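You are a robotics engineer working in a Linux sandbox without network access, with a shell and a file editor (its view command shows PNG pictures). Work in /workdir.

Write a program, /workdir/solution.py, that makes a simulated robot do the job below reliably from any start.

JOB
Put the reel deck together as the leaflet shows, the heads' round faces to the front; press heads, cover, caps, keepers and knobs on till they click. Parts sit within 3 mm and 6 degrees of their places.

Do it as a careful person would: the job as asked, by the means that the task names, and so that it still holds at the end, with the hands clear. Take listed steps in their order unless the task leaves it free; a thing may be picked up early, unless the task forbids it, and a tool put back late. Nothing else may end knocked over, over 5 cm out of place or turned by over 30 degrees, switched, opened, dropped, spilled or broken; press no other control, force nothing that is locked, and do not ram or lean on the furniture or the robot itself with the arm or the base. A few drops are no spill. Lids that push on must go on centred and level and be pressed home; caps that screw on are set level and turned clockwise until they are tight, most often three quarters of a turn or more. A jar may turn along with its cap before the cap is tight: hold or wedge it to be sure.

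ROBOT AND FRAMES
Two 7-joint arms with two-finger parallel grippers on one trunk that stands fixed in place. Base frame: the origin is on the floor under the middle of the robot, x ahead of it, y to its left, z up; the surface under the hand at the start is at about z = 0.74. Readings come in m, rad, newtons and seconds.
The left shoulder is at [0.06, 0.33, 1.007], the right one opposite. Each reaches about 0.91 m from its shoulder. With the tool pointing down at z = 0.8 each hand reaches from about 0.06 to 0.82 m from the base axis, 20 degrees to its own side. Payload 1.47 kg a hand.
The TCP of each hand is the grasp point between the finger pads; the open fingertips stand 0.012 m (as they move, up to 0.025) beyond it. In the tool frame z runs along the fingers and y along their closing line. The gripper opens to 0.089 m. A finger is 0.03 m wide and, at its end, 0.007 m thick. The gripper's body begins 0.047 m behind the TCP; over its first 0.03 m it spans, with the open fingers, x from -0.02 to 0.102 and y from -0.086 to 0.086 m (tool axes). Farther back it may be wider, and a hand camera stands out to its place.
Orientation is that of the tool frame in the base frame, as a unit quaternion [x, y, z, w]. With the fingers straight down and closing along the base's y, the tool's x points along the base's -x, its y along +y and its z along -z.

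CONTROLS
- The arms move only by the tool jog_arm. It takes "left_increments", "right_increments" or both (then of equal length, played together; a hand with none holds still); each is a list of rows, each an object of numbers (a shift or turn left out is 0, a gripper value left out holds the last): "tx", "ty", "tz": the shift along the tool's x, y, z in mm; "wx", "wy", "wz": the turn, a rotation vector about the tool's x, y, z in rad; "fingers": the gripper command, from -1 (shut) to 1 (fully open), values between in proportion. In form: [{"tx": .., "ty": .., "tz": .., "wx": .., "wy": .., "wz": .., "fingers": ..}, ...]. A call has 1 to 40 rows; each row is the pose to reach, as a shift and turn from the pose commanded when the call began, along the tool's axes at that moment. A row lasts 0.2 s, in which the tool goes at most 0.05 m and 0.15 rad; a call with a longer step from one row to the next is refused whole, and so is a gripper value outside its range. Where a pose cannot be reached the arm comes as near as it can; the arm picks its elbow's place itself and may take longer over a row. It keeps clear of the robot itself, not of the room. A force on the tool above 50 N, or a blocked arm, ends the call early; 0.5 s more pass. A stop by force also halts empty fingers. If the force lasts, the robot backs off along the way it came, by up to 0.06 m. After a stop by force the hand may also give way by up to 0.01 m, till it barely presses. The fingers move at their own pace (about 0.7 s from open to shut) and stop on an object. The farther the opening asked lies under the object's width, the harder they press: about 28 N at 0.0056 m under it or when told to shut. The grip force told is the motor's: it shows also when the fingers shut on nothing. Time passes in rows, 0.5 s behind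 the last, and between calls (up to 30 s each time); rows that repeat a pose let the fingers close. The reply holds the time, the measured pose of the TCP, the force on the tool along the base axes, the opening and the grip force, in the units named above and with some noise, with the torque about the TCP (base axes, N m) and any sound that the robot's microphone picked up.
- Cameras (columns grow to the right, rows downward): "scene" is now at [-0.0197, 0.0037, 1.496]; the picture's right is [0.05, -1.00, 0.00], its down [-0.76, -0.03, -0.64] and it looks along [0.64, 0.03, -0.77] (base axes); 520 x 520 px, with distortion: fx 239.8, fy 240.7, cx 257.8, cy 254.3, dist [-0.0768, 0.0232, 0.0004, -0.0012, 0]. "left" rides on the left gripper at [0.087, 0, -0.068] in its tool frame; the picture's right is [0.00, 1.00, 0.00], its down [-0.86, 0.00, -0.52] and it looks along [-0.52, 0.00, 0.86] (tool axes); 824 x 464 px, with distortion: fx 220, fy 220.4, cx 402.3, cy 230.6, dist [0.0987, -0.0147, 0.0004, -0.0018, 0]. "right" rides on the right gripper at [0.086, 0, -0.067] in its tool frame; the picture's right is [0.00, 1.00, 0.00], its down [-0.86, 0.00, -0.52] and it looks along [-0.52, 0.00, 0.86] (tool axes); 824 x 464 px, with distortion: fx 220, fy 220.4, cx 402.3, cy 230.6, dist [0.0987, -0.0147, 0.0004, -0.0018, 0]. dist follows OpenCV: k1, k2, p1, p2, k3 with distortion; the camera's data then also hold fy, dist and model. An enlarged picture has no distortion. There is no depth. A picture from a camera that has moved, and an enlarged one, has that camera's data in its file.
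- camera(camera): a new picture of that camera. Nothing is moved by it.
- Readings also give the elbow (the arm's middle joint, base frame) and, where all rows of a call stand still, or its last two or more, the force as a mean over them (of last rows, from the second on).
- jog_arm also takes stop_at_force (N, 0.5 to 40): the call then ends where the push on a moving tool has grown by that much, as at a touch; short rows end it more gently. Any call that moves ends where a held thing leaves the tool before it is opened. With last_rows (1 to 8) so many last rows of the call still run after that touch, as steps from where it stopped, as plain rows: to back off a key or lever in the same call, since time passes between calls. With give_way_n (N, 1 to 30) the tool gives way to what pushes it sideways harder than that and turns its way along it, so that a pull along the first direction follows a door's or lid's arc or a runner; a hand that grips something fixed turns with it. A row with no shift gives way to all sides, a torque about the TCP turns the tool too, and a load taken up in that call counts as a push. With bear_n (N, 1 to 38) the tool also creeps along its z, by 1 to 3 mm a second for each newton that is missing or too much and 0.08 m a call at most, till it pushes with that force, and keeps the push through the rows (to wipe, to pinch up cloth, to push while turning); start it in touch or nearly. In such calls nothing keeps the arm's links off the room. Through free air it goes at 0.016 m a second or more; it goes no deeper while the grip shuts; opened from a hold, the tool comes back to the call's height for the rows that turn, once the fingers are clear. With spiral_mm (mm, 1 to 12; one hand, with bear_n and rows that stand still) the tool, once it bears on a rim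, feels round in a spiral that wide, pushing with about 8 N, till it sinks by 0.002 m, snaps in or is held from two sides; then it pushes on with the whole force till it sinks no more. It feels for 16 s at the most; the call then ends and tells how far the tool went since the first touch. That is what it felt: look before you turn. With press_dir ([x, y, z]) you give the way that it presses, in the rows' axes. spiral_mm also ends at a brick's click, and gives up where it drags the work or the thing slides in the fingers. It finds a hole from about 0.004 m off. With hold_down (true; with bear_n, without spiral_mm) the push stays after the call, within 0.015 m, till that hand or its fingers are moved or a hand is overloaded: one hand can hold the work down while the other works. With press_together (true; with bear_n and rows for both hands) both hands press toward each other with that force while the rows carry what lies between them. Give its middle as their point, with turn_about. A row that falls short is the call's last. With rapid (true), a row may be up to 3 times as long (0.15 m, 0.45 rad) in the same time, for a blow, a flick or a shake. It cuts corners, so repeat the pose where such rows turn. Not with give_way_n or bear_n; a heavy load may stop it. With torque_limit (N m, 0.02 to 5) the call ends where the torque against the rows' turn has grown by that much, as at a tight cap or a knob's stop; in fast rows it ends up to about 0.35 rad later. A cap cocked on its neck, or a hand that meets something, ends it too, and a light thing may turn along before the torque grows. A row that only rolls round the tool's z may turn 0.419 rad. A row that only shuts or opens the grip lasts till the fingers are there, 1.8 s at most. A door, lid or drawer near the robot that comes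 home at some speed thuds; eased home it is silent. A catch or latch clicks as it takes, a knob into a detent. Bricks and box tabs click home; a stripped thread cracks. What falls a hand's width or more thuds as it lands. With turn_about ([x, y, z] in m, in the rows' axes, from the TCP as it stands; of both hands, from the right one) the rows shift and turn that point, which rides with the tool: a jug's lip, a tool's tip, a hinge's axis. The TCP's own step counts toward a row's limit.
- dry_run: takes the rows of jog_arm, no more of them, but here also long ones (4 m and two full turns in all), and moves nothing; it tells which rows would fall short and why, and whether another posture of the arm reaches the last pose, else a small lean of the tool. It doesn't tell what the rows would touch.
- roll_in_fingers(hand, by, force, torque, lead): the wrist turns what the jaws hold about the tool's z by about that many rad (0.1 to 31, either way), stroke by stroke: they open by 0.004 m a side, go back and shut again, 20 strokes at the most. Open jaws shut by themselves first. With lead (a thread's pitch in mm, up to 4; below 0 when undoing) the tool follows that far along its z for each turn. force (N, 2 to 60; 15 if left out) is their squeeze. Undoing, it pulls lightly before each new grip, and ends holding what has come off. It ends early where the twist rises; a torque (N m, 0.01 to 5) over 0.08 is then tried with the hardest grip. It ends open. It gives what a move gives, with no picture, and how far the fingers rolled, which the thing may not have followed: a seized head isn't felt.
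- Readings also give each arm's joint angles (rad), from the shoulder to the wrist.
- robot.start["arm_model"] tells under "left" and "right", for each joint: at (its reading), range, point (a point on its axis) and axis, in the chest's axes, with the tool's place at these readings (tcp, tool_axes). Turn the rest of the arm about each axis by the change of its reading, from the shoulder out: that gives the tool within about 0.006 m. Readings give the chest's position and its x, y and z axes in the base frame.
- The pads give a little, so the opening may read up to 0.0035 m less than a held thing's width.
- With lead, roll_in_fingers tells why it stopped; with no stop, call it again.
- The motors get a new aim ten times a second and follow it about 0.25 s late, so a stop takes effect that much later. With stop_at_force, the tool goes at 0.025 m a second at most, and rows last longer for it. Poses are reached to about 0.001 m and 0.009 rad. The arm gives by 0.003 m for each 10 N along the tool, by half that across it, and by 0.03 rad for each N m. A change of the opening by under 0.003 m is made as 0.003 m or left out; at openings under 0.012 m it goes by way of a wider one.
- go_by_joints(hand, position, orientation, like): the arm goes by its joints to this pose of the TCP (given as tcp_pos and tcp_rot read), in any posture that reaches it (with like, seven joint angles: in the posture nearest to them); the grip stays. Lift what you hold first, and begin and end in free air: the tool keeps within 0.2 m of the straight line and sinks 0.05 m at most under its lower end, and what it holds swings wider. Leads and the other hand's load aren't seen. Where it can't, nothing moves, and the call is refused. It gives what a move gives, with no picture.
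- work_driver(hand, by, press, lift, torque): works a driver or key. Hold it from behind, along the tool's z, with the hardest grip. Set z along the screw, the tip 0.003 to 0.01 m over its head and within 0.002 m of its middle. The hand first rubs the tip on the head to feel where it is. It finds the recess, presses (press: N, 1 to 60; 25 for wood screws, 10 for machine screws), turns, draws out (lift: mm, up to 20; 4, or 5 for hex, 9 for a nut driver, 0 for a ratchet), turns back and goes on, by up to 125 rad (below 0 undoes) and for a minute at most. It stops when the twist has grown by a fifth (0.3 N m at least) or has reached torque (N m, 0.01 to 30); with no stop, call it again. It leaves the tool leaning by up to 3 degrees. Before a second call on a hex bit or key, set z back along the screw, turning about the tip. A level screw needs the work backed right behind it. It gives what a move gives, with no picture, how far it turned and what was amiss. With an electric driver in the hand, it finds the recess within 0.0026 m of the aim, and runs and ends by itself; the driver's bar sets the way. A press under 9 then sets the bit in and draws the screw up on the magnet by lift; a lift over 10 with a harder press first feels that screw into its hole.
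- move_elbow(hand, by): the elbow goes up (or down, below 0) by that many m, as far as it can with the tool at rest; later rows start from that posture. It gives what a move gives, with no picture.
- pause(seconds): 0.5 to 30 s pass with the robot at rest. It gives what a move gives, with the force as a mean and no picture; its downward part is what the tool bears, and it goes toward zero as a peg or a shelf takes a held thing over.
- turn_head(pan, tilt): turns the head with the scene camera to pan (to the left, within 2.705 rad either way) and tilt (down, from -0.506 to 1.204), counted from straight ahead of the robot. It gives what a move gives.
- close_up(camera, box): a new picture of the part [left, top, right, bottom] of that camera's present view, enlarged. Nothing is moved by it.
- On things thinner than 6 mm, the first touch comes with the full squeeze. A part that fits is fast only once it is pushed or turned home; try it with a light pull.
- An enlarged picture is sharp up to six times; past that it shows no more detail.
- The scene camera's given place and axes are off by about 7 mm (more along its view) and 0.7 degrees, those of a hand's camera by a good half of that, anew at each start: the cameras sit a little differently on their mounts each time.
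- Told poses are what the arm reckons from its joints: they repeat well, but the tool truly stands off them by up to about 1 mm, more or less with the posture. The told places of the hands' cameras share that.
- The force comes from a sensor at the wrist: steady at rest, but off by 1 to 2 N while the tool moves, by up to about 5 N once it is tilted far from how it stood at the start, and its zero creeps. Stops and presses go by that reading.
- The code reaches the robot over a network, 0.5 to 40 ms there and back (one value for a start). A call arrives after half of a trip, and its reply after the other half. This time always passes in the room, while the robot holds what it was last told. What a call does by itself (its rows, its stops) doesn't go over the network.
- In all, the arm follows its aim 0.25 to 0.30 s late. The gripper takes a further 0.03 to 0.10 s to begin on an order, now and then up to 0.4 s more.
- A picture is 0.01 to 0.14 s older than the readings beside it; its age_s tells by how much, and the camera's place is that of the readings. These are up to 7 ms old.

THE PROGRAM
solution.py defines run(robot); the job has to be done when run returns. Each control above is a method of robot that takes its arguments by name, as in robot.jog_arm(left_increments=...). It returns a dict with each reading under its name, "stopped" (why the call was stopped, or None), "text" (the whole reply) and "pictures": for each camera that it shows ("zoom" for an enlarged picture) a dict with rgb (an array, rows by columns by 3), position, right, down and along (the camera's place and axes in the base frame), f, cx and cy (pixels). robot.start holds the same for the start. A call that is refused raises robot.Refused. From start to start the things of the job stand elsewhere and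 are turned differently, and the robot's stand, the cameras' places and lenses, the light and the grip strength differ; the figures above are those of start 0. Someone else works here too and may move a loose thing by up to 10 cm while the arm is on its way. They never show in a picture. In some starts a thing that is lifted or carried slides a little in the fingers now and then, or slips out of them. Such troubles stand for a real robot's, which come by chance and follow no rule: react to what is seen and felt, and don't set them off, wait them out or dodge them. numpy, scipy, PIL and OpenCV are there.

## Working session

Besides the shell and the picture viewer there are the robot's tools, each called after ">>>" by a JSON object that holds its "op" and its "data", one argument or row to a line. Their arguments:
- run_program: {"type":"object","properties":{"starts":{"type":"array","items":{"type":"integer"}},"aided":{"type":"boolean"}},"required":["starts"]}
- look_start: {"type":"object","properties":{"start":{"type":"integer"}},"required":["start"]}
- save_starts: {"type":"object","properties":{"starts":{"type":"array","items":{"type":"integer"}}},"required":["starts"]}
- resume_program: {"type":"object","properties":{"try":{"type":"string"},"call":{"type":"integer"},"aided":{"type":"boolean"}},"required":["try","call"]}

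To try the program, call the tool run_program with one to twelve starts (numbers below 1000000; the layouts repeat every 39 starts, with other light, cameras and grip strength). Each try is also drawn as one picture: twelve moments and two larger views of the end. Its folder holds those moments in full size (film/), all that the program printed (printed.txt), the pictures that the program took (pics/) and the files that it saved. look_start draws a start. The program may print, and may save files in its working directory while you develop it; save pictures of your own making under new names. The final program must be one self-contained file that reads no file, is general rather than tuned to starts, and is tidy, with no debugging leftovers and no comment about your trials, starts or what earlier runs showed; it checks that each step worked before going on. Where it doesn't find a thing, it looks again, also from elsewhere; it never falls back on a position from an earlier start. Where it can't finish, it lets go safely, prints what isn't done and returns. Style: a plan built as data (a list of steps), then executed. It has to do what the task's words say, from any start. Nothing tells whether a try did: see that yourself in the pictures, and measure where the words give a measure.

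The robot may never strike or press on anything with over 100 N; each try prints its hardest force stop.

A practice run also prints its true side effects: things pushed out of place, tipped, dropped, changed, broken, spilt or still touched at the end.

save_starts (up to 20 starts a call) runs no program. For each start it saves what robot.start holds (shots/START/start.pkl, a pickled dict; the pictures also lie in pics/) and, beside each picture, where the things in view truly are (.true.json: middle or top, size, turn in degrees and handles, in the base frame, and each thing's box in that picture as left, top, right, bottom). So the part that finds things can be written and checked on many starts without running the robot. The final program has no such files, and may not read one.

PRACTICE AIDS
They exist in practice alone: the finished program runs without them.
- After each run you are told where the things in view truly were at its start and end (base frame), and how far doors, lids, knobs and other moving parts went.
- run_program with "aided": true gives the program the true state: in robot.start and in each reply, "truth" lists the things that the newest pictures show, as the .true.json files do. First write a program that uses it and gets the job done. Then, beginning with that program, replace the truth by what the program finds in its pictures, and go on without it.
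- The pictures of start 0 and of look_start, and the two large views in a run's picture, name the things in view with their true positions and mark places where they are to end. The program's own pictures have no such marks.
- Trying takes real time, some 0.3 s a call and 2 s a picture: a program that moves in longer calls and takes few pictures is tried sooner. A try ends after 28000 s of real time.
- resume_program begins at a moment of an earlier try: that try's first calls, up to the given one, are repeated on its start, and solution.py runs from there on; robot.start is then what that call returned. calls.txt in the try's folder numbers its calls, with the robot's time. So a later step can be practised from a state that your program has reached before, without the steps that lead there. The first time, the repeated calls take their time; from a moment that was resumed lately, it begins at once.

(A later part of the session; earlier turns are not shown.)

```bash
cd /workdir; sed -n 291,543p src/70_work.py
```

```text
            thing.pose = self.bench.levelled(seen).pose
            far, turned_by = apart(thing.pose @ shift(z=part.height / 2), move.start @ shift(z=part.height / 2))
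            if far < 2.5 and turned_by < 5:
                return move._replace(start=thing.pose), back * (rise + 3)
        raise Setback(f'the {part.name} is not seen clearly')

    def pick(self, thing, choose, shake):
        self.move, clear = self.approach(thing, choose, shake)
        arm, part, hold, grasp = self.move.arm, thing.part, self.move.hold, self.move.start @ self.move.hold
        arm.reach(shift(*clear) @ grasp)
        if arm.feel_to(grasp, 5, step=3) and apart(arm.pose, grasp)[0] > 1.5:
            raise Setback(f'the fingers met something on their way to the {part.name}')
        log('at grasp', arm.pose[:3, 3] - grasp[:3, 3])  #D
        arm.jog(width=0)
        self.load, self.grip = Thing(part, inv(arm.pose) @ self.move.start), arm.width
        self.load.pose[1, 3] = inv(hold)[1, 3]
        if not -3.7 < arm.width - span(part, inv(hold))[1] < (3.4 if part is COVER else 2):
            self.bench.doubted += [thing] * (not self.holding())
            self.let_go()
            raise Setback(f'the {part.name} is not properly between the fingers')
        self.bench.loose.remove(thing)
        if not self.bench.on_deck(thing.middle):
            arm.jog(shift(*clear) @ arm.aim, step=12)
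        elif self.sticks(clear[2]):
            self.bench.doubted.append(thing)
            self.let_go()
            raise Setback(f'the {part.name} does not come off the deck')

    def take(self, thing, step, shake):
        """Picks a part up for a step, or else a neighbour that is in the way."""
        try:
            self.pick(thing, lambda planner: planner.best(step), shake)
        except Cornered:
            if thing.part is COVER and 35 < thing.tilt < 110:
                self.tip_back(thing)
                raise
            others = [other for other in self.bench.loose if other is not thing]
            gaps = [np.linalg.norm(other.middle - thing.middle) - other.part.shape.radius for other in others]
            if min(gaps, default=np.inf) > thing.part.shape.radius + 60:
                raise
            self.pick(others[np.argmin(gaps + 15 * shake * np.random.rand(len(gaps)))], Planner.aside, shake)

    def tip_back(self, thing):
        """Sweeps the shut fingers over a cover that lies on its side, so that it falls back onto its legs."""
        way, relief = -unit(thing.pose[:3, 2] * (1, 1, 0)), self.bench.relief(but=thing)
        point = self.bench.foot(thing) - 27 * way + UP * (thing.part.height + 2 + fingertip(0))
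        starts = np.array([placed(tool(heading(way) + side), point) for side in (90, -90)])
        cost = np.array([arm.ease(starts, relief.grown(11)) for arm in self.arms])
        cost[:, relief.grown(3).under(starts, np.concatenate(hand_points(0, 0))) < 1] = np.inf
        if np.isfinite(cost.min()):
            which, side = np.unravel_index(cost.argmin(), cost.shape)
            arm = self.arms[which]
            self.travel(arm, shift(z=30) @ starts[side], 0)
            if not arm.feel_to(starts[side], 4, step=3):
                arm.feel_to(shift(*40 * way) @ starts[side], 6, step=2.5)
            arm.jog(shift(z=30) @ arm.aim, step=10)

    def see_load(self, also):
        """Enters how the load sits in the fingers; gives the picture, which shows some other points too."""
        arm, part = self.move.arm, self.load.part
        skin = apply(arm.pose @ self.load.pose, part.shape.skin)
        picture = arm.look(np.r_[also, skin, skin - self.HOVER * UP, around(skin.mean(0), 28)])
        self.check_load()
        pose = in_fingers(picture, part, picture.hand @ self.load.pose)
        log('held', pz(self.load.pose), truth(self.rig, part, pose))  #D
        self.load.pose = inv(picture.hand) @ pose
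        picture.own.append((part.shape, pose))
        return picture

    def see_seat(self, picture, step):
        """The deck's pose as a picture shows it at the pin or socket of a step."""
        arm, top = self.move.arm, shift(*step.seat[:2], step.entry)
        pin = arm.deck @ top
        picture.behind(self.bench.mounted(arm.deck), pin[:3, 3], 150)
        log('edges', len(picture.outline(DECK, arm.deck)[0]))  #D
        if len(picture.outline(DECK, arm.deck)[0]) < 40:
            return arm.deck
        x, support = fit(lambda x: [(picture, picture.pose, DECK, moved(pin, x) @ inv(top))],
                         (1.5, 1.5, 1.5, 0.4, 0.4, 0.4), (2.5, 1.5, 1, 0.6, 0.4, 0.4))
        seen, = picture.on_level(picture.project(pin[:3, 3] + x[:3]), pin[2, 3])
        log('seat', seen - pin[:3, 3], x, support)  #D
        if support < 0.2:
            arm.deck = None
            raise Setback('the deck is not where it was seen')
        return placed(pin, seen) @ inv(top)

    def let_go(self):
        """Opens the fingers, wide where there is room, and draws them off."""
        arm, part, width = self.move.arm, self.load.part, int(self.grip + 1)
        roomy = self.bench.relief().grown(5).under([arm.pose], hand_points(width, 3 * GAP)[0])[0] > -2
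        arm.jog(width=width + (6 if roomy else 2) * GAP, rest=1)
        self.load = None
        arm.jog(shift(z=part.height + 12) @ arm.aim, step=10)

    def set_down(self, pose, lift=0.):
        """Leaves the load on the table at a pose, lowered till it touches unless the hand has to stay higher."""
        arm, part = self.move.arm, self.load.part
        self.travel(arm, self.hand_at(pose, lift + self.HOVER))
        arm.feel_to(self.hand_at(pose, lift - 0.5 if lift > 0.5 else -4), 4, step=1.3)
        log('set down', arm.pose[:3, 3] - self.hand_at(pose)[:3, 3])  #D
        thing = Thing(part, arm.pose @ self.load.pose)
        self.let_go()
        self.bench.loose.append(thing)

    def line_up(self, step):
        """Holds the load a little over its pin or socket; gives the pose in which it will be seated."""
        arm, rise = self.move.arm, step.entry - step.seat[2] + self.HOVER
        seat = arm.deck @ self.spot
        for _ in range(3):
            self.travel(arm, self.hand_at(seat, rise))
            picture = self.see_load(around(seat[:3, 3], max(45, step.part.shape.radius + 15)))
            seat = self.see_seat(picture, step) @ self.spot
            if np.linalg.norm((arm.pose - self.hand_at(seat))[:2, 3]) < 4 and self.height_over(seat) > rise - 15:
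                break
        arm.reach(self.hand_at(seat, min(rise, self.height_over(seat))))
        return seat

    def thread(self, step):
        """Threads the load on, feeling round for the way where it doesn't go at once; gives its height."""
        arm, part, entry, clicks = self.move.arm, step.part, step.entry - step.seat[2], self.rig.clicks
        low = self.move.lift if self.move.lift > 0.5 else -1
        threaded = (entry + max(low, 4 if part in HEADS else 1)) / 2

        def is_deep():
            return self.height_over(seat) < (threaded if self.holding() else entry - 3)

        for spiral in self.SPIRALS:
            seat = self.line_up(step)
            if not arm.feel_to(self.hand_at(seat, entry + 4), 4, step=3):
                arm.feel_to(self.hand_at(seat, low), 4)
            log('foot', arm.pose[:3, 3] - self.hand_at(seat)[:3, 3])  #D
            if self.holding() and self.rig.clicks == clicks and not is_deep():
                arm.press(18 if part.clicks else 10, spiral_mm=spiral)
                log('spiralled', arm.pose[:3, 3] - self.hand_at(seat)[:3, 3])  #D
            true_to_line = np.linalg.norm((arm.pose - self.hand_at(seat))[:2, 3]) < spiral + 2
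            if self.rig.clicks > clicks or is_deep() and true_to_line and part is not COVER:
                return self.height_over(seat)
            self.check_load()
            if self.is_caught() or self.sticks(max(entry + self.HOVER - self.height_over(seat), 10)):
                log('caught')  #D
                return self.height_over(seat)
        arm.deck = None
        raise Setback(f'the {part.name} does not go on')

    def push(self, step, risen):
        """Presses on a part with the lowest spot of the fingertips; gives its height over its seat."""
        arm, part = self.move.arm, step.part
        width, slope = 0 if part.clicks else 12, arm.aim[2, 0]
        tip = apply(placed(arm.aim, 0), [-15 * np.sign(slope) * (abs(slope) > 0.08), 0, fingertip(width)])
        home = placed(arm.aim, apply(arm.deck, step.seat) + UP * part.height - tip)
        arm.jog(shift(z=8) @ arm.aim, width=width)
        arm.reach(shift(z=np.clip(risen, 0, step.entry - step.seat[2]) + 5) @ home)
        if arm.feel_to(shift(z=-4) @ home, 4):
            arm.press(35 if part.clicks else 10)
        risen = (arm.pose - home)[2, 3]
        arm.jog(shift(z=15) @ arm.pose)
        log('proud', risen, self.rig.clicks)  #D
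        return risen

    def drive_home(self, step, risen):
        """Pushes on a part that sits on its pin or socket, till it clicks or is felt to be home."""
        clicks = self.rig.clicks
        for _ in range(3):
            risen = self.push(step, risen)
            if self.rig.clicks > clicks or abs(risen) < (0.6 if step.part.clicks else 1.8):
                return
        if abs(risen) > 1.8:
            self.move.arm.deck = None
            raise Setback(f'the {step.part.name} does not go home')

    def mount(self, step):
        """Puts the load on its seat, and makes sure by the click or by touch that it is home."""
        arm, part, clicks = self.move.arm, step.part, self.rig.clicks
        self.spot = inv(self.bench.deck) @ self.move.end
        risen = self.thread(step)
        if part.clicks and self.rig.clicks == clicks and self.holding():
            arm.press(20, give_way_n=4)
            log('pressed', self.height_over(arm.deck @ self.spot), self.rig.clicks - clicks)  #D
        self.let_go()
        if not (self.rig.clicks > clicks if part.clicks else abs(risen) < 1.8):
            self.drive_home(step, risen)

    def left_on_pin(self, step):
        """Whether a part sits on its pin or socket although its mounting went wrong; if so, it is driven home."""
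        arm, part, entry = self.move.arm, step.part, step.entry - step.seat[2]
        seat = arm.deck @ self.spot
        picture = self.view(arm, around(seat[:3, 3] + UP * entry, part.shape.radius + 35), 150 + part.shape.radius)
        picture.behind(self.bench.mounted(arm.deck), seat[:3, 3], 60)
        _, pose = search(picture.coarse(seat[:3, 3], 0.7), part.shape, [seat], np.arange(entry)[:, None] * UP)[0]
        found = rated([picture], part, fit_pose([picture], part.shape, pose, sigma=(0.7, 0.7, 1, 2, 2, 2))[0])
        log('on pin', found.score, (found.pose - seat)[:3, 3])  #D
        if found.score < 0.5:
            self.spot = None
            return False
        self.bench.loose = [thing for thing in self.bench.loose if not thing.overlaps(found)]
        self.travel(arm, shift(z=entry + part.height + 15) @ seat @ self.move.hold)
        self.drive_home(step, (found.pose - seat)[2, 3])
        return True

    def recover(self):
        """Puts back what is still held, and gets the hand clear."""
        if self.holding():
            with suppress(Setback):
                if not self.sticks(20):
                    self.set_down(self.move.start)
        if self.load:
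            self.let_go()

    def carry_out(self, step):
        """Does one step of the plan; after a setback it looks the table over anew and tries again."""
        setbacks, stale, self.spot = 0, False, None
        for _ in range(self.SETBACKS + self.STOPS):
            try:
                if stale:
                    self.survey()
                    if self.spot is not None and self.left_on_pin(step):
                        return
                stale, things = False, self.locate(step)
                self.take(things[setbacks // 2 % len(things)], step, 0.7 * min(setbacks, 3))
                if self.move.mounts:
                    return self.mount(step)
                self.set_down(self.move.end, self.move.lift)
            except Setback as setback:
                log('SETBACK', setback)  #D
                setbacks, stale = setbacks + 1, True
                with suppress(Setback):
                    self.recover()
                if setbacks == self.SETBACKS:
                    raise
        raise Setback(f'the {step.part.name} does not come to lie so that it can be mounted')

    def finish(self):
        for action in (self.recover, *(partial(self.park, arm) for arm in self.arms if self.bench)):
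            with suppress(Setback):
                action()


def run(robot):
    fitter, to_do = Fitter(Rig(robot)), list(PLAN)
    try:
        try:
            fitter.prepare()
        except Setback:
            fitter.prepare()
        while to_do:
            log('=====', to_do[0].part.name, to_do[0].seat, 'cpu %.0f' % time.process_time())  #D
            fitter.carry_out(to_do[0])
            fitter.bench.done.append(to_do.pop(0))
    except Setback as setback:
        print(f'Stopped: {setback}. Not mounted: {", ".join(step.part.name for step in to_do)}.')
    else:
        print('The reel deck is put together.')
    fitter.finish()
```

```bash
cd /workdir; cat src/00_head.py src/10_shapes.py src/20_fit.py
```

```text
"""Puts the reel deck together. Lengths are in mm, angles in degrees, poses are 4 x 4 matrices."""
from collections import namedtuple
from contextlib import suppress
from functools import cache, cached_property, partial
from itertools import product

import cv2
import numpy as np
from scipy.ndimage import maximum_filter1d
from scipy.optimize import least_squares, linear_sum_assignment
from scipy.spatial.transform import Rotation

UP = np.array([0., 0., 1.])


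# ---------------------------------------------------------------- poses

def unit(v):
    return v / np.maximum(np.linalg.norm(v, axis=-1, keepdims=True), 1e-12)


def shift(x=0., y=0., z=0.):
    T = np.eye(4)
    T[:3, 3] = x, y, z
    return T


def turn(x=0., y=0., z=0.):
    """The turn by a rotation vector."""
    T = np.eye(4)
    T[:3, :3] = cv2.Rodrigues(np.radians([x, y, z]))[0]
    return T


def placed(T, point):
    """The pose with the axes of T at another point."""
    T = T.copy()
    T[:3, 3] = point
    return T


def moved(T, x):
    """T after a shift x[:3] and a turn x[3:] about its origin, both along the outer axes."""
    return placed(turn(*x[3:6]) @ T, T[:3, 3] + x[:3])


def inv(T):
    return np.linalg.inv(T)


def apply(T, points):
    return np.asarray(points) @ T[:3, :3].T + T[:3, 3]


def turn_of(T):
    return np.degrees(Rotation.from_matrix(T[:3, :3]).as_rotvec())


def apart(A, B):
    """The distance and the angle between two poses."""
    return np.linalg.norm(A[:3, 3] - B[:3, 3]), np.linalg.norm(turn_of(B @ inv(A)))


def between(A, B, count):
    """Evenly spaced poses from after A up to B."""
    x = np.r_[B[:3, 3] - A[:3, 3], turn_of(B @ inv(A))]
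    return [moved(A, x * k / count) for k in range(1, count + 1)]


def around(point, radius):
    return np.asarray(point) + radius * np.r_[np.eye(3), -np.eye(3)]


def angle(a, b):
    return np.degrees(np.arccos(np.clip(unit(a) @ unit(b), -1, 1)))


def swing(a, b):
    """The shortest turn that takes direction a to direction b."""
    return turn(*unit(np.cross(a, b) + 1e-9 * np.cross(a, [0.6, 0.8, 0.1])) * angle(a, b))


def heading(v):
    return np.degrees(np.arctan2(v[1], v[0]))


def tool(yaw, tilt=0., roll=0.):
    """Fingers down, the camera on the side that yaw points to; tilt raises the camera."""
    return turn(z=yaw) @ turn(x=180) @ turn(y=tilt) @ turn(x=roll)


# ---------------------------------------------------------------- shapes

class Shape:
    """Sample points on the edges and faces of a thing, and the convex pieces that it is made of."""
    SIDES = 18

    def __init__(self, *solids):
        edges, faces, pieces = ([item for solid in solids for item in solid[k]] for k in range(3))
        self.point, self.tangent, self.left, self.right, self.smooth = map(np.array, zip(*edges))
        self.spot, self.normal, self.paint = map(np.array, zip(*faces))
        self.planes = np.array([p + p[:1] * (self.SIDES + 2 - len(p)) for p in pieces])
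        self.skin = np.r_[self.point, self.spot]
        self.solids = [np.array([edge[0] for edge in solid[0]]) for solid in solids]
        self.middle = (self.point.min(0) + self.point.max(0)) / 2
        self.radius = np.linalg.norm(self.point - self.middle, axis=1).max()

    def hides(self, points, eye, margin=-0.15):
        """Which points the shape hides from an eye."""
        hidden = np.linalg.norm(np.cross(unit(points - eye), self.middle - eye), axis=1) < self.radius + 2
        n, d = self.planes[..., :3], self.planes[..., 3] + margin
        gap = (d[..., None] - n @ points[hidden].T).astype(np.float32)
        rate = gap - (d - n @ eye)[..., None].astype(np.float32)
        t = gap / np.where(np.abs(rate) < 1e-6, 1e-6, rate)
        enter = np.where(rate <= -1e-6, t, 0).max(1)
        leave = np.where(rate > -1e-6, t, 1).min(1)
        hidden[hidden] = (np.maximum(enter, 0) < np.minimum(leave, 1)).any(0)
        return hidden

    def seen_edges(self, eye):
        ray = unit(eye - self.point)
        a, b = (ray * self.left).sum(1), (ray * self.right).sum(1)
        index = np.flatnonzero(np.where(self.smooth, (a > 0) != (b > 0), np.maximum(a, b) > 0.03))
        return index[~self.hides(self.point[index], eye)]

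    def seen_faces(self, eye):
        index = np.flatnonzero((unit(eye - self.spot) * self.normal).sum(1) > 0.25)
        return index[~self.hides(self.spot[index], eye)]


def spread(length, step):
    n = max(1, int(np.ceil(length / step)))
    return (np.arange(n) + 0.5) / n


def turned(profile, paints, at=(0, 0)):
    """A round solid. The profile (radius, z) runs from the bottom's middle round the outside to the top's."""
    edges, faces, pieces = [], [], []
    origin, profile = np.array([*at, 0.]), np.array(profile, float)
    paints = (paints.split() * len(profile))[:len(profile) - 1]

    def around(n, phase=0.):
        return [np.array([np.cos(a), np.sin(a), 0]) for a in (np.arange(n) + phase) * 2 * np.pi / n]

    normals = unit(np.diff(profile, axis=0)[:, ::-1] * [1, -1])
    for i, (a, b, (out, up)) in enumerate(zip(profile, profile[1:], normals)):
        length = np.linalg.norm(b - a)
        if i and a[0] > 0:
            smooth = normals[i - 1] @ normals[i] > 0.85 and paints[i - 1] == paints[i]
            edges += [(origin + a[0] * e + a[1] * UP, np.cross(UP, e), normals[i - 1, 0] * e + normals[i - 1, 1] * UP,
                       out * e + up * UP, smooth) for e in around(int(np.clip(3 * a[0], 12, 72)))]
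        if length > 1.6:
            for t in spread(length, max(3.5, a[0] / 5, b[0] / 5)):
                r, z = a + t * (b - a)
                faces += [(origin + r * e + z * UP, out * e + up * UP, paints[i])
                          for e in around(int(np.clip(1.6 * r, 6, 30)), t)]
        if b[1] > a[1]:
            pieces.append([[*(out * e + up * UP), (out * e + up * UP) @ origin + 0.985 * out * a[0] + up * a[1]]
                           for e in around(Shape.SIDES)] + [[0, 0, 1, b[1] + 0.1], [0, 0, -1, 0.1 - a[1]]])
        if b[1] > a[1] + 1.6:
            for t in spread(length, 2.5):
                r, z = a + t * (b - a)
                edges += [(origin + r * e + z * UP, out * UP - up * e, out * f + up * UP, out * g + up * UP, True)
                          for e, f, g in zip(around(36), around(36, -0.5), around(36, 0.5))]
    return edges, faces, pieces


def prism(corners, low, high, paint, step=2.5):
    """A solid on a convex outline that runs anticlockwise; without height, a mark on a top."""
    edges, faces = [], []
    corners = np.c_[corners, np.zeros(len(corners))]
    sides = np.roll(corners, -1, 0) - corners
    outs = unit(np.cross(sides, UP))
    for i, (a, side, out) in enumerate(zip(corners, sides, outs)):
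        length = np.linalg.norm(side)
        for t in spread(length, step):
            edges.append((a + t * side + high * UP, side / length, UP, out if high > low else UP, False))
            if high > low:
                edges.append((a + t * side + low * UP, side / length, -UP, out, False))
        if high > low:
            edges += [(a + (low + t * (high - low)) * UP, UP, outs[i - 1], out, outs[i - 1] @ out > 0.6)
                      for t in spread(high - low, step)]
            faces += [(a + s * side + (low + t * (high - low)) * UP, out, paint)
                      for s in spread(length, 1.5 * step) for t in spread(high - low, 1.5 * step)]
    first, size, reach = corners.min(0), np.ptp(corners, axis=0), (outs * corners).sum(1)
    grid = [first + size * [s, t, 0] for s in spread(size[0], 1.5 * step) for t in spread(size[1], 1.5 * step)]
    for z, out in [(high, UP), (low, -UP)][:2 if high > low else 1]:
        faces += [(p + z * UP, out, paint) for p in grid if (outs @ p < reach - 0.5).all()]
    planes = np.c_[outs, reach].tolist() + [[0, 0, 1, high + 0.1], [0, 0, -1, 0.1 - low]]
    return edges, faces, [planes] if high > low else []


def oblong(length, width, at=(0, 0)):
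    return np.array([(-1, -1), (1, -1), (1, 1), (-1, 1)]) * [length / 2, width / 2] + at


# ---------------------------------------------------------------- pictures and fitting

# Relative to the deck's plate: log(red / green), log(blue / green), their spreads, least and most brightness.
PAINTS = {
    'white': (0.03, 0.05, 0.15, 0.15, 0.48, 9), 'black': (0.08, 0, 0.4, 0.35, -9, 0.44),
    'metal': (0.02, 0.06, 0.18, 0.17, 0.36, 9), 'brass': (0.14, -0.65, 0.27, 0.42, 0.3, 9),
    'orange': (0.62, -0.68, 0.24, 0.38, 0.25, 9), 'red': (0.88, 0, 0.26, 0.25, 0.3, 9),
    'blue': (-0.35, 0.5, 0.3, 0.3, 0.15, 9), 'green': (-0.3, 0, 0.17, 0.2, 0.1, 0.75),
    'mat': (0.5, 0.02, 0.17, 0.14, 0.2, 9), 'wood': (0.17, -0.28, 0.13, 0.17, 0.35, 9),
    'hub': (0.05, 0, 0.3, 0.35, -9, 0.62), 'any': (0, 0, 9, 9, -9, 9)}
TURNS = 8


class Picture:
    """A picture without distortion, the pose of its camera, and the colour that the deck's plate has in it."""

    def __init__(self, rgb, f, centre, pose, white=(200., 200., 200.)):
        self.rgb, self.f, self.centre, self.pose, self.white = rgb, f, np.array(centre), pose, np.float32(white)
        self.tone = cv2.GaussianBlur(np.log(rgb.astype(np.float32) + 16), (0, 0), 0.9)
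        self.own, self.hidden_by, self.shrunk = [], [], {}

    def scale(self, point):
        """Pixels to the mm at a point."""
        return self.f / apply(inv(self.pose), point)[2]

    def coarse(self, point, grain):
        """The picture with pixels no finer than `grain` mm at a point."""
        k = min(1., 1.2 ** -round(np.log(grain * self.scale(point)) / np.log(1.2)))
        if k not in self.shrunk:
            rgb = cv2.resize(self.rgb, None, fx=k, fy=k, interpolation=cv2.INTER_AREA)
            self.shrunk[k] = Picture(rgb, k * self.f, k * (self.centre + 0.5) - 0.5, self.pose, self.white)
        self.shrunk[k].pose, self.shrunk[k].hidden_by = self.pose, self.hidden_by
        return self.shrunk[k]

    @cached_property
    def layers(self):
        """Maps from 0 to 1: an edge is near (one for each way that it runs), then each paint shows."""
        gx, gy = (cv2.Sobel(self.tone, -1, *order) / 8 for order in ((1, 0), (0, 1)))
        slopes = [np.linalg.norm(gx * np.cos(a) + gy * np.sin(a), axis=2) for a in np.arange(TURNS) * np.pi / TURNS]
        layers = []
        for k, slope in enumerate(slopes):
            clear = np.maximum(slope - 1.2 * slopes[k - TURNS // 2] - 0.012, 0)
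            layers.append(cv2.GaussianBlur(clear / (clear + 0.03), (0, 0), 0.7))
        colour = self.rgb.astype(np.float32) / self.white
        red, green, blue = np.log(colour + 0.04).transpose(2, 0, 1)
        light, glare = colour.max(2), self.rgb[..., 1] > 249
        for name, (a, b, da, db, dark, bright) in PAINTS.items():
            hue = np.exp(-0.5 * (((red - green - a) / da) ** 2 + ((blue - green - b) / db) ** 2) ** 2)
            layers.append(hue * np.clip(0.5 + 7 * np.minimum(light - dark, bright - light), 0, 1))
            layers[-1][glare] = 0.85 * (name in ('white', 'metal', 'brass'))
        return np.array(layers, np.float32)

    def paint(self, name):
        return self.layers[TURNS + list(PAINTS).index(name)]

    def paints(self, names):
        return np.max([self.paint(name) for name in names], axis=0)

    @staticmethod
    def at(image, pixels):
        u, v = np.clip(np.rint(pixels), 0, np.array(image.shape[1::-1]) - 1).astype(int).T
        return image[v, u]

    def read(self, image, points):
        return self.at(image, self.project(points))

    def pixels(self, local):
        return local[..., :2] / np.maximum(local[..., 2:], 1) * self.f + self.centre

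    def project(self, points):
        return self.pixels(apply(inv(self.pose), points))

    def on_level(self, pixels, z):
        ray = np.c_[(np.reshape(pixels, (-1, 2)) - self.centre) / self.f, np.ones(np.size(pixels) // 2)] @ self.pose[:3, :3].T
        return self.pose[:3, 3] + ray * ((z - self.pose[2, 3]) / ray[:, 2:])

    def shows(self, points, border=3):
        """Which points of the room lie in the picture and behind nothing that is known."""
        uv = self.project(points)
        seen = ((uv > border) & (uv < np.array(self.rgb.shape[1::-1]) - border)).all(1)
        for shape, pose in self.hidden_by:
            back = inv(pose)
            seen[seen] = ~shape.hides(apply(back, points[seen]), apply(back, self.pose[:3, 3]), 0.6)
        return seen

    def behind(self, others, point, radius):
        """Notes which of the (shape, pose) pairs may hide something within a radius of a point."""
        ray = unit(point - self.pose[:3, 3])
        self.hidden_by = self.own + [
            (shape, pose) for shape, pose in others
            if np.linalg.norm(np.cross(ray, apply(pose, shape.middle) - point)) < shape.radius + radius]
        return self

    def outline(self, shape, pose):
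        """The edge samples in view: their numbers, pixels and normals."""
        index = shape.seen_edges(apply(inv(pose), self.pose[:3, 3]))
        index = index[self.shows(apply(pose, shape.point[index]))]
        uv = self.project(apply(pose, shape.point[index]))
        along = self.project(apply(pose, shape.point[index] + 0.1 * shape.tangent[index])) - uv
        return index, uv, unit(along)[:, ::-1] * [1, -1]

    def nearest_edges(self, uv, normal, reach):
        """How far along its normal each sample finds a clear edge, and how clear that is (0 to 1)."""
        steps = np.arange(-np.ceil(reach) - 2, np.ceil(reach) + 3)
        line = uv[:, None] + steps[:, None] * normal[:, None]
        side = normal[:, None, ::-1] * [1, -1]
        rows = [cv2.remap(self.tone, (line + k * side).astype(np.float32), None, cv2.INTER_LINEAR,
                          borderMode=cv2.BORDER_REPLICATE) for k in (-1.5, 0, 1.5)]
        profile = sum(rows) / 3
        slope = np.linalg.norm(profile[:, 2:] - profile[:, :-2], axis=2) / 2
        skew = np.linalg.norm(rows[2] - rows[0], axis=2)[:, 2:-2] / 3
        a, b, c = slope[:, :-2], slope[:, 1:-1], slope[:, 2:]
        offset = steps[2:-2] + (a - c) / np.minimum(2 * (a - 2 * b + c), -1e-6)
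        clear = np.where((b >= a) & (b > c), np.maximum(b - 1.5 * skew - 0.012, 0), 0)
        clear /= clear + 0.04
        best = np.arange(len(uv)), (clear * np.exp(-(offset / reach) ** 2)).argmax(1)
        return np.clip(offset[best], -reach - 1, reach + 1), clear[best]

    def match(self, shape, pose, offsets=np.zeros((1, 3)), samples=70):
        """How well (0 to 1) edges and paints agree with a shape at a pose, for each offset of that pose."""
        edges, _, normal = self.outline(shape, pose)
        faces = shape.seen_faces(apply(inv(pose), self.pose[:3, 3]))
        faces = faces[self.shows(apply(pose, shape.spot[faces]))]
        if len(edges) < 10 or len(faces) < 5:
            return np.zeros(len(offsets))
        ways = np.rint(np.arctan2(normal[:, 1], normal[:, 0]) * TURNS / np.pi).astype(int) % TURNS
        ray, out = unit(pose[:3, 3] - self.pose[:3, 3]), shape.normal[faces] @ pose[:3, :3].T
        mirrors_ground = (shape.paint[faces] == 'metal') & (ray[2] - 2 * (out @ ray) * out[:, 2] < 0)
        paints = TURNS + np.array([list(PAINTS).index(p) for p in np.where(mirrors_ground, 'any', shape.paint[faces])])
        back, score = inv(self.pose), 1
        offsets = (offsets @ back[:3, :3].T).astype(np.float32)
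        for points, layer, power in ((shape.point[edges], ways, 0), (shape.spot[faces], paints, -0.5)):
            keep = np.linspace(0, len(points) - 1, min(samples, len(points))).astype(int)
            local, layer = apply(back @ pose, points[keep]).astype(np.float32), layer[keep]
            uv = np.clip(self.pixels(local + offsets[:, None]) + 0.5, 0, np.array(self.rgb.shape[1::-1]) - 1).astype(int)
            weight = np.bincount(layer)[layer] ** float(power) * np.where(layer == len(self.layers) - 1, 1e-6, 1)
            score = score * (self.layers[layer, uv[..., 1], uv[..., 0]] @ weight / weight.sum())
        return np.sqrt(score)


def search(picture, shape, poses, offsets, keep=1, samples=70):
    """The best of all poses at all offsets, as (score, pose)."""
    scores = np.array([picture.match(shape, pose, offsets, samples) for pose in poses])
    return [(scores[k].max(), shift(*offsets[scores[k].argmax()]) @ poses[k]) for k in np.argsort(-scores.max(1))[:keep]]


def grid(reach, step):
    """Level offsets within a reach."""
    x, y = np.meshgrid(*[np.arange(-(reach // step), reach // step + 1) * step] * 2)
    return np.c_[x.ravel(), y.ravel(), 0 * x.ravel()][np.hypot(x, y).ravel() <= reach]


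def fit(scene, sigma, reaches):
    """The parameters that lay the shapes' edges on the pictures' edges, and the share of edges found.

    scene(x) lists (picture, camera pose, shape, pose); sigma is the expected size of each parameter."""
    sigma = np.array(sigma, float)
    x, support = np.zeros(len(sigma)), 0.
    for reach in reaches:
        matches, weight = [], []
        for picture, camera, shape, pose in scene(x):
            picture.pose = camera
            index, uv, normal = picture.outline(shape, pose)
            scale = picture.f / np.linalg.norm(pose[:3, 3] - camera[:3, 3])
            offset, clear = picture.nearest_edges(uv, normal, max(1.5, reach * scale)) if len(uv) else ([], [])
            matches.append((index, uv + np.reshape(offset, (-1, 1)) * normal, normal / scale))
            weight.append(clear)
        weight = np.concatenate(weight)
        if len(weight) < 12:
            return x, 0.

        def misses(x):
            return np.concatenate([
                ((picture.pixels(apply(inv(camera) @ pose, shape.point[index])) - goal) * normal).sum(1)
                for (picture, camera, shape, pose), (index, goal, normal) in zip(scene(x), matches)])

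        miss = misses(x)
        J = np.array([(misses(x + 0.01 * e) - miss) / 0.01 for e in np.eye(len(x))]).T
        step = np.zeros(len(x))
        for width in (0.7 * reach, 0.4 * reach, 0.3 * reach, 0.3 * reach):
            w = weight / (1 + ((miss + J @ step) / width) ** 2) ** 2 / (3 * width) ** 2
            step = -np.linalg.solve(J.T @ (w[:, None] * J) + np.diag(sigma ** -2), J.T @ (w * miss) + x / sigma ** 2)
        x = x + step
        support = np.mean(weight * np.exp(-((miss + J @ step) / reach) ** 2))
    for picture, camera, _, _ in scene(x):
        picture.pose = camera
    return x, support


def fit_pose(pictures, shape, pose, reaches=(1.5, 1, 0.6, 0.4, 0.4), sigma=(8, 8, 8, 20, 20, 20)):
    x, support = fit(lambda x: [(p, p.pose, shape, moved(pose, x)) for p in pictures], sigma, reaches)
    return moved(pose, x), support
```

```bash
cd /workdir; cat t28.py; echo ------; cat t29.py; echo -----; cat od.py; echo ----; cat dev/drop.py; echo -----; cat dev/dbg.py; echo ----; cat ed.py
```

```text
exec(open('od.py').read())
def traces(self, picture, part, centre, radius):
    rough, known, found = picture.coarse(centre, 1.2), self.known(), []
    for patch in centre + grid(radius, 36):
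        points = patch + grid(26, 2)
        points[:, 2] = self.floor(points)
        rough.behind(known, patch, 60)
        points = points[self.on_deck(points) & rough.shows(points + UP * part.height / 2)]
        rough.hidden_by = []
        if len(points):
            middle = points.mean(0)
            poses = [set_on(part, axes, middle) for axes in rests(part)[::STEP(part)]]
            found += search(rough, part.shape, poses, points - middle, samples=40)
    found.sort(key=lambda f:-f[0])
    return [(s,self.foot(Thing(part, pose))) for s, pose in found[:8]]
STEP=lambda part: 3 if part in HEADS else 1
B,V,T=ondeck('020_start40'); C=[v for v in V if v.tag=='comb']
for part in [BY[n.replace('_',' ')] for n in sys.argv[1:]]:
    t0=time.time(); out=[]
    for v,(x,y) in zip(C,((-45, 70), (55, 70), (55, -70), (-45, -70))):
        c=apply(B.deck,(x,y,0)); line=[]
        for s,pt in traces(B,v,part,c,95):
            f=examine(v.behind(B.known(),pt,part.shape.radius),part,pt)[:1]
            if f:
                f=f[0]; n=min(T,key=lambda t:np.linalg.norm(t[1]-f.middle)); e=np.linalg.norm(n[1]-f.middle)
                line.append('%.2f>%.2f/%d %s'%(s,f.score,f.tilt,(n[0].name.upper() if n[0] is part else n[0].name)[-5:]+'%.0f'%e if e<14 else apply(inv(B.deck),f.middle)[:2].round().astype(int).tolist()))
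        print(part.name,*line,sep=' | ')
    print('%.0fs'%(time.time()-t0),flush=True)
------
exec(open('t28.py').read().split("B,V,T=")[0])
import inspect
src=open('src/50_bench.py').read(); a=src.index('def agreement'); exec(src[a:src.index('def rated')].replace("spill = 0 if part in REELS else","spill = 0 if part in REELS or paints[counts.argmax()] in ('white','metal') else"))
def inside(shape,pose,points):
    p=apply(inv(pose),points); return ((shape.planes[...,:3]@p.T-shape.planes[...,3:]<-1).all(1)).any(0)
B,V,T=ondeck('020_start40'); C=[v for v in V if v.tag=='comb']; N=[v for v in V if v.tag.startswith('near')]
for part in [BY[n.replace('_',' ')] for n in sys.argv[1:]]:
    t0=time.time(); F=[]
    for v,(x,y) in zip(C,((-45, 70), (55, 70), (55, -70), (-45, -70))):
        c=apply(B.deck,(x,y,0))
        for s,pt in traces(B,v,part,c,95):
            G=examine(v.behind(B.known(),pt,part.shape.radius),part,pt)
            if G and not any(G[0].overlaps(f[0]) and f[1] is v for f in F): F.append((G[0],v,G))
    R=[]
    for f,v,G in F:
        n=min(T,key=lambda t:np.linalg.norm(t[1]-f.middle)); e=np.linalg.norm(n[1]-f.middle)
        if e<20 and n[0] is not part: continue
        O=[w for w in C+N[::2] if w is not v and w.behind(B.known(),f.middle,20).shows(around(f.middle,10)).all()]
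        O.sort(key=lambda w:abs(angle(w.pose[:3,3]-f.middle,v.pose[:3,3]-f.middle)-30))
        s1=fit_pose([v.behind(B.known(),f.middle,20)],part.shape,f.pose,(1,.6,.4,.4),(4,4,.1,12,12,12))[1]
        Q=[v]+O[:1]; res=[]
        for g in G[0].lookalikes()+G[1:]:
            P,s=fit_pose(Q,part.shape,g.pose,(3,2,1.5,1,.6,.4,.4),(4,4,5,12,12,12)); res.append((rated(Q,part,P),s))
        g,s=max(res,key=lambda r:r[0].score+.6*r[1]); hit=inside(DECK,B.deck,apply(f.pose,part.shape.skin)).mean()
        R.append((f.score+.6*s1,'%.2f,%.2f/%d hit%.2f -> %d: %.2f,%.2f/%d z%.0f %s'%(f.score,s1,f.tilt,hit,len(Q),g.score,s,g.tilt,apply(g.pose,part.shape.skin)[:,2].min()-795,'TRUE t%d'%n[2] if e<5 else apply(inv(B.deck),f.middle)[:2].round().astype(int).tolist())))
    print(part.name,*[r[1] for r in sorted(R)[::-1][:11]],sep='\n   ',flush=True)
-----
exec(open('off.py').read())
import time
def log(*a): pass
def ondeck(run):
    D=pickle.load(open(f'runs/{run}/data.pkl','rb')); B=Bench(D['deck']); B.ground.z=cv2.imdecode(D['ground'],0)+np.float32(700); B.middle,B.leaflet=D['middle'],D['leaflet']; V=[]
    for v in D['views']:
        p=Picture(cv2.imdecode(v['png'],1),v['f'],v['centre'],v['pose'],v['white']); p.tag,p.cam=v['tag'],v['cam']
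        if v['hand'] is not None: p.hand=v['hand']; p.own=[(fingers(40),v['hand'])]; p.hidden_by=list(p.own)
        V.append(p)
    T=[(BY[t['name']],np.array(t['centre'])*1000,t['tilt']) for t in D['things'] if t['name'] in BY]
    return B,V,T
----

# test harness: lets the load go in mid-carry now and then, to practise the recovery
import random
_carry = Mover.carry
_jog = Arm.jog
DROPPED = {}
def carry(self, arm, goal):
    name = self.load.part.name + str(len(self.bench.done))
    first = apart(arm.aim, goal)[0] > 80 and DROPPED.get(name, 0) < 1
    if first:
        DROPPED[name] = 1
        arm.drop = random.random() < (0.85 if self.load.part is COVER else 0.5)
    try: return _carry(self, arm, goal)
    finally: arm.drop = False
def jog(self, *path, **kw):
    if getattr(self, 'drop', False):
        self.drop = False
        k = min(len(path) - 1, random.choice([1, 2, 2, 3, 3, 4, 4, 5, 6, 7, 8, 10]))
        w = self.width
        _jog(self, *path[:k], **kw)
        log('DROP', k, self.pose[:3, 3])
        with suppress(Setback):
            _jog(self, path[k], width=w + 8, **kw)
        _jog(self, width=0)
        raise Setback('dropped for practice')
    return _jog(self, *path, **kw)
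Mover.carry, Arm.jog = carry, jog
-----


import pickle, time
LOG = open('log.txt', 'w')
def fmt(x):
    if isinstance(x, np.ndarray): return str(np.round(x, 2).tolist())
    if isinstance(x, (float, np.floating)): return '%.2f' % x
    return str(x)
def log(*a): print(*map(fmt, a), file=LOG, flush=True)
def pz(T): return np.r_[T[:3, 3], turn_of(T)]
def desc(T): return '(%d,%d,%d y%d t%d)' % (*T[:3, 3], heading(T[:, 0]), np.degrees(np.arcsin(T[2, 0])))
_call = Rig.call
STD = ('t:', 'left_', 'right_', 'chest', 'head pan', 'right joints allow', 'left joints allow')
def call(self, control, **kw):
    self.n = getattr(self, 'n', 0) + 1
    try: r = _call(self, control, **kw)
    except Exception as e:
        log('   REFUSED', control, e); raise
    if 't' in r and control != 'close_up':
        h = kw.get('hand') or ('left' if 'left_increments' in kw else 'right')
        extra = [l[:130] for l in r['text'].split('\n') if not l.startswith(STD)]
        log('   #%d' % self.n, '%.1f' % r['t'], control[:3], h[0], ' '.join('%s=%s' % (k[:6], v) for k, v in kw.items() if k in ('stop_at_force', 'bear_n', 'spiral_mm', 'give_way_n')),
            np.array(r[h + '_tcp_pos']) * 1000, 'F', r[h + '_force'], 'w%.1f' % (r[h + '_width'] * 1000), 'q', np.round(r[h + '_joint angles'], 1), ' | '.join(extra))
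    elif control == 'close_up': log('   #%d' % self.n, 'pic', kw['camera'])
    return r
Rig.call = call

def truth(rig, part, pose):
    mid = apply(pose, UP * part.height / 2)
    c = [t for t in rig.state.get('truth') or [] if t['name'].split(' ')[:2] == part.name.split(' ')[:2]]
    if not c: return ''
    t = min(c, key=lambda t: np.linalg.norm(np.array(t['centre']) * 1000 - mid))
    return 'TRUE%s t%s' % ((np.array(t['centre']) * 1000 - mid).round(1).tolist(), t.get('tilt'))

def dump(bench, thing):
    dump.n = getattr(dump, 'n', 0) + 1
    pickle.dump((bench.deck, cv2.imencode('.png', np.uint8(bench.ground.z - 700))[1], cv2.imencode('.png', np.uint8(bench.rails.z - 700))[1], bench.middle, bench.leaflet, len(bench.done),
                 [(t.part.name, t.pose, t.score) for t in bench.loose], bench.loose.index(thing)), open('none%d.pkl' % dump.n, 'wb'))
----
def sub(f,a,b):
    f=F[f]; s=open(f).read(); assert s.count(a)==1,(f,a,s.count(a)); open(f,'w').write(s.replace(a,b))
def cut(f,a,b,new):
    f=F[f]; s=open(f).read(); assert s.count(a)==1,(f,a,s.count(a)); i=s.index(a); j=s.index(b,i); open(f,'w').write(s[:i]+new+s[j:])
import glob
F={int(p.split('/')[-1][:2]):p for p in glob.glob('/workdir/src/[0-9]*.py')}
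```

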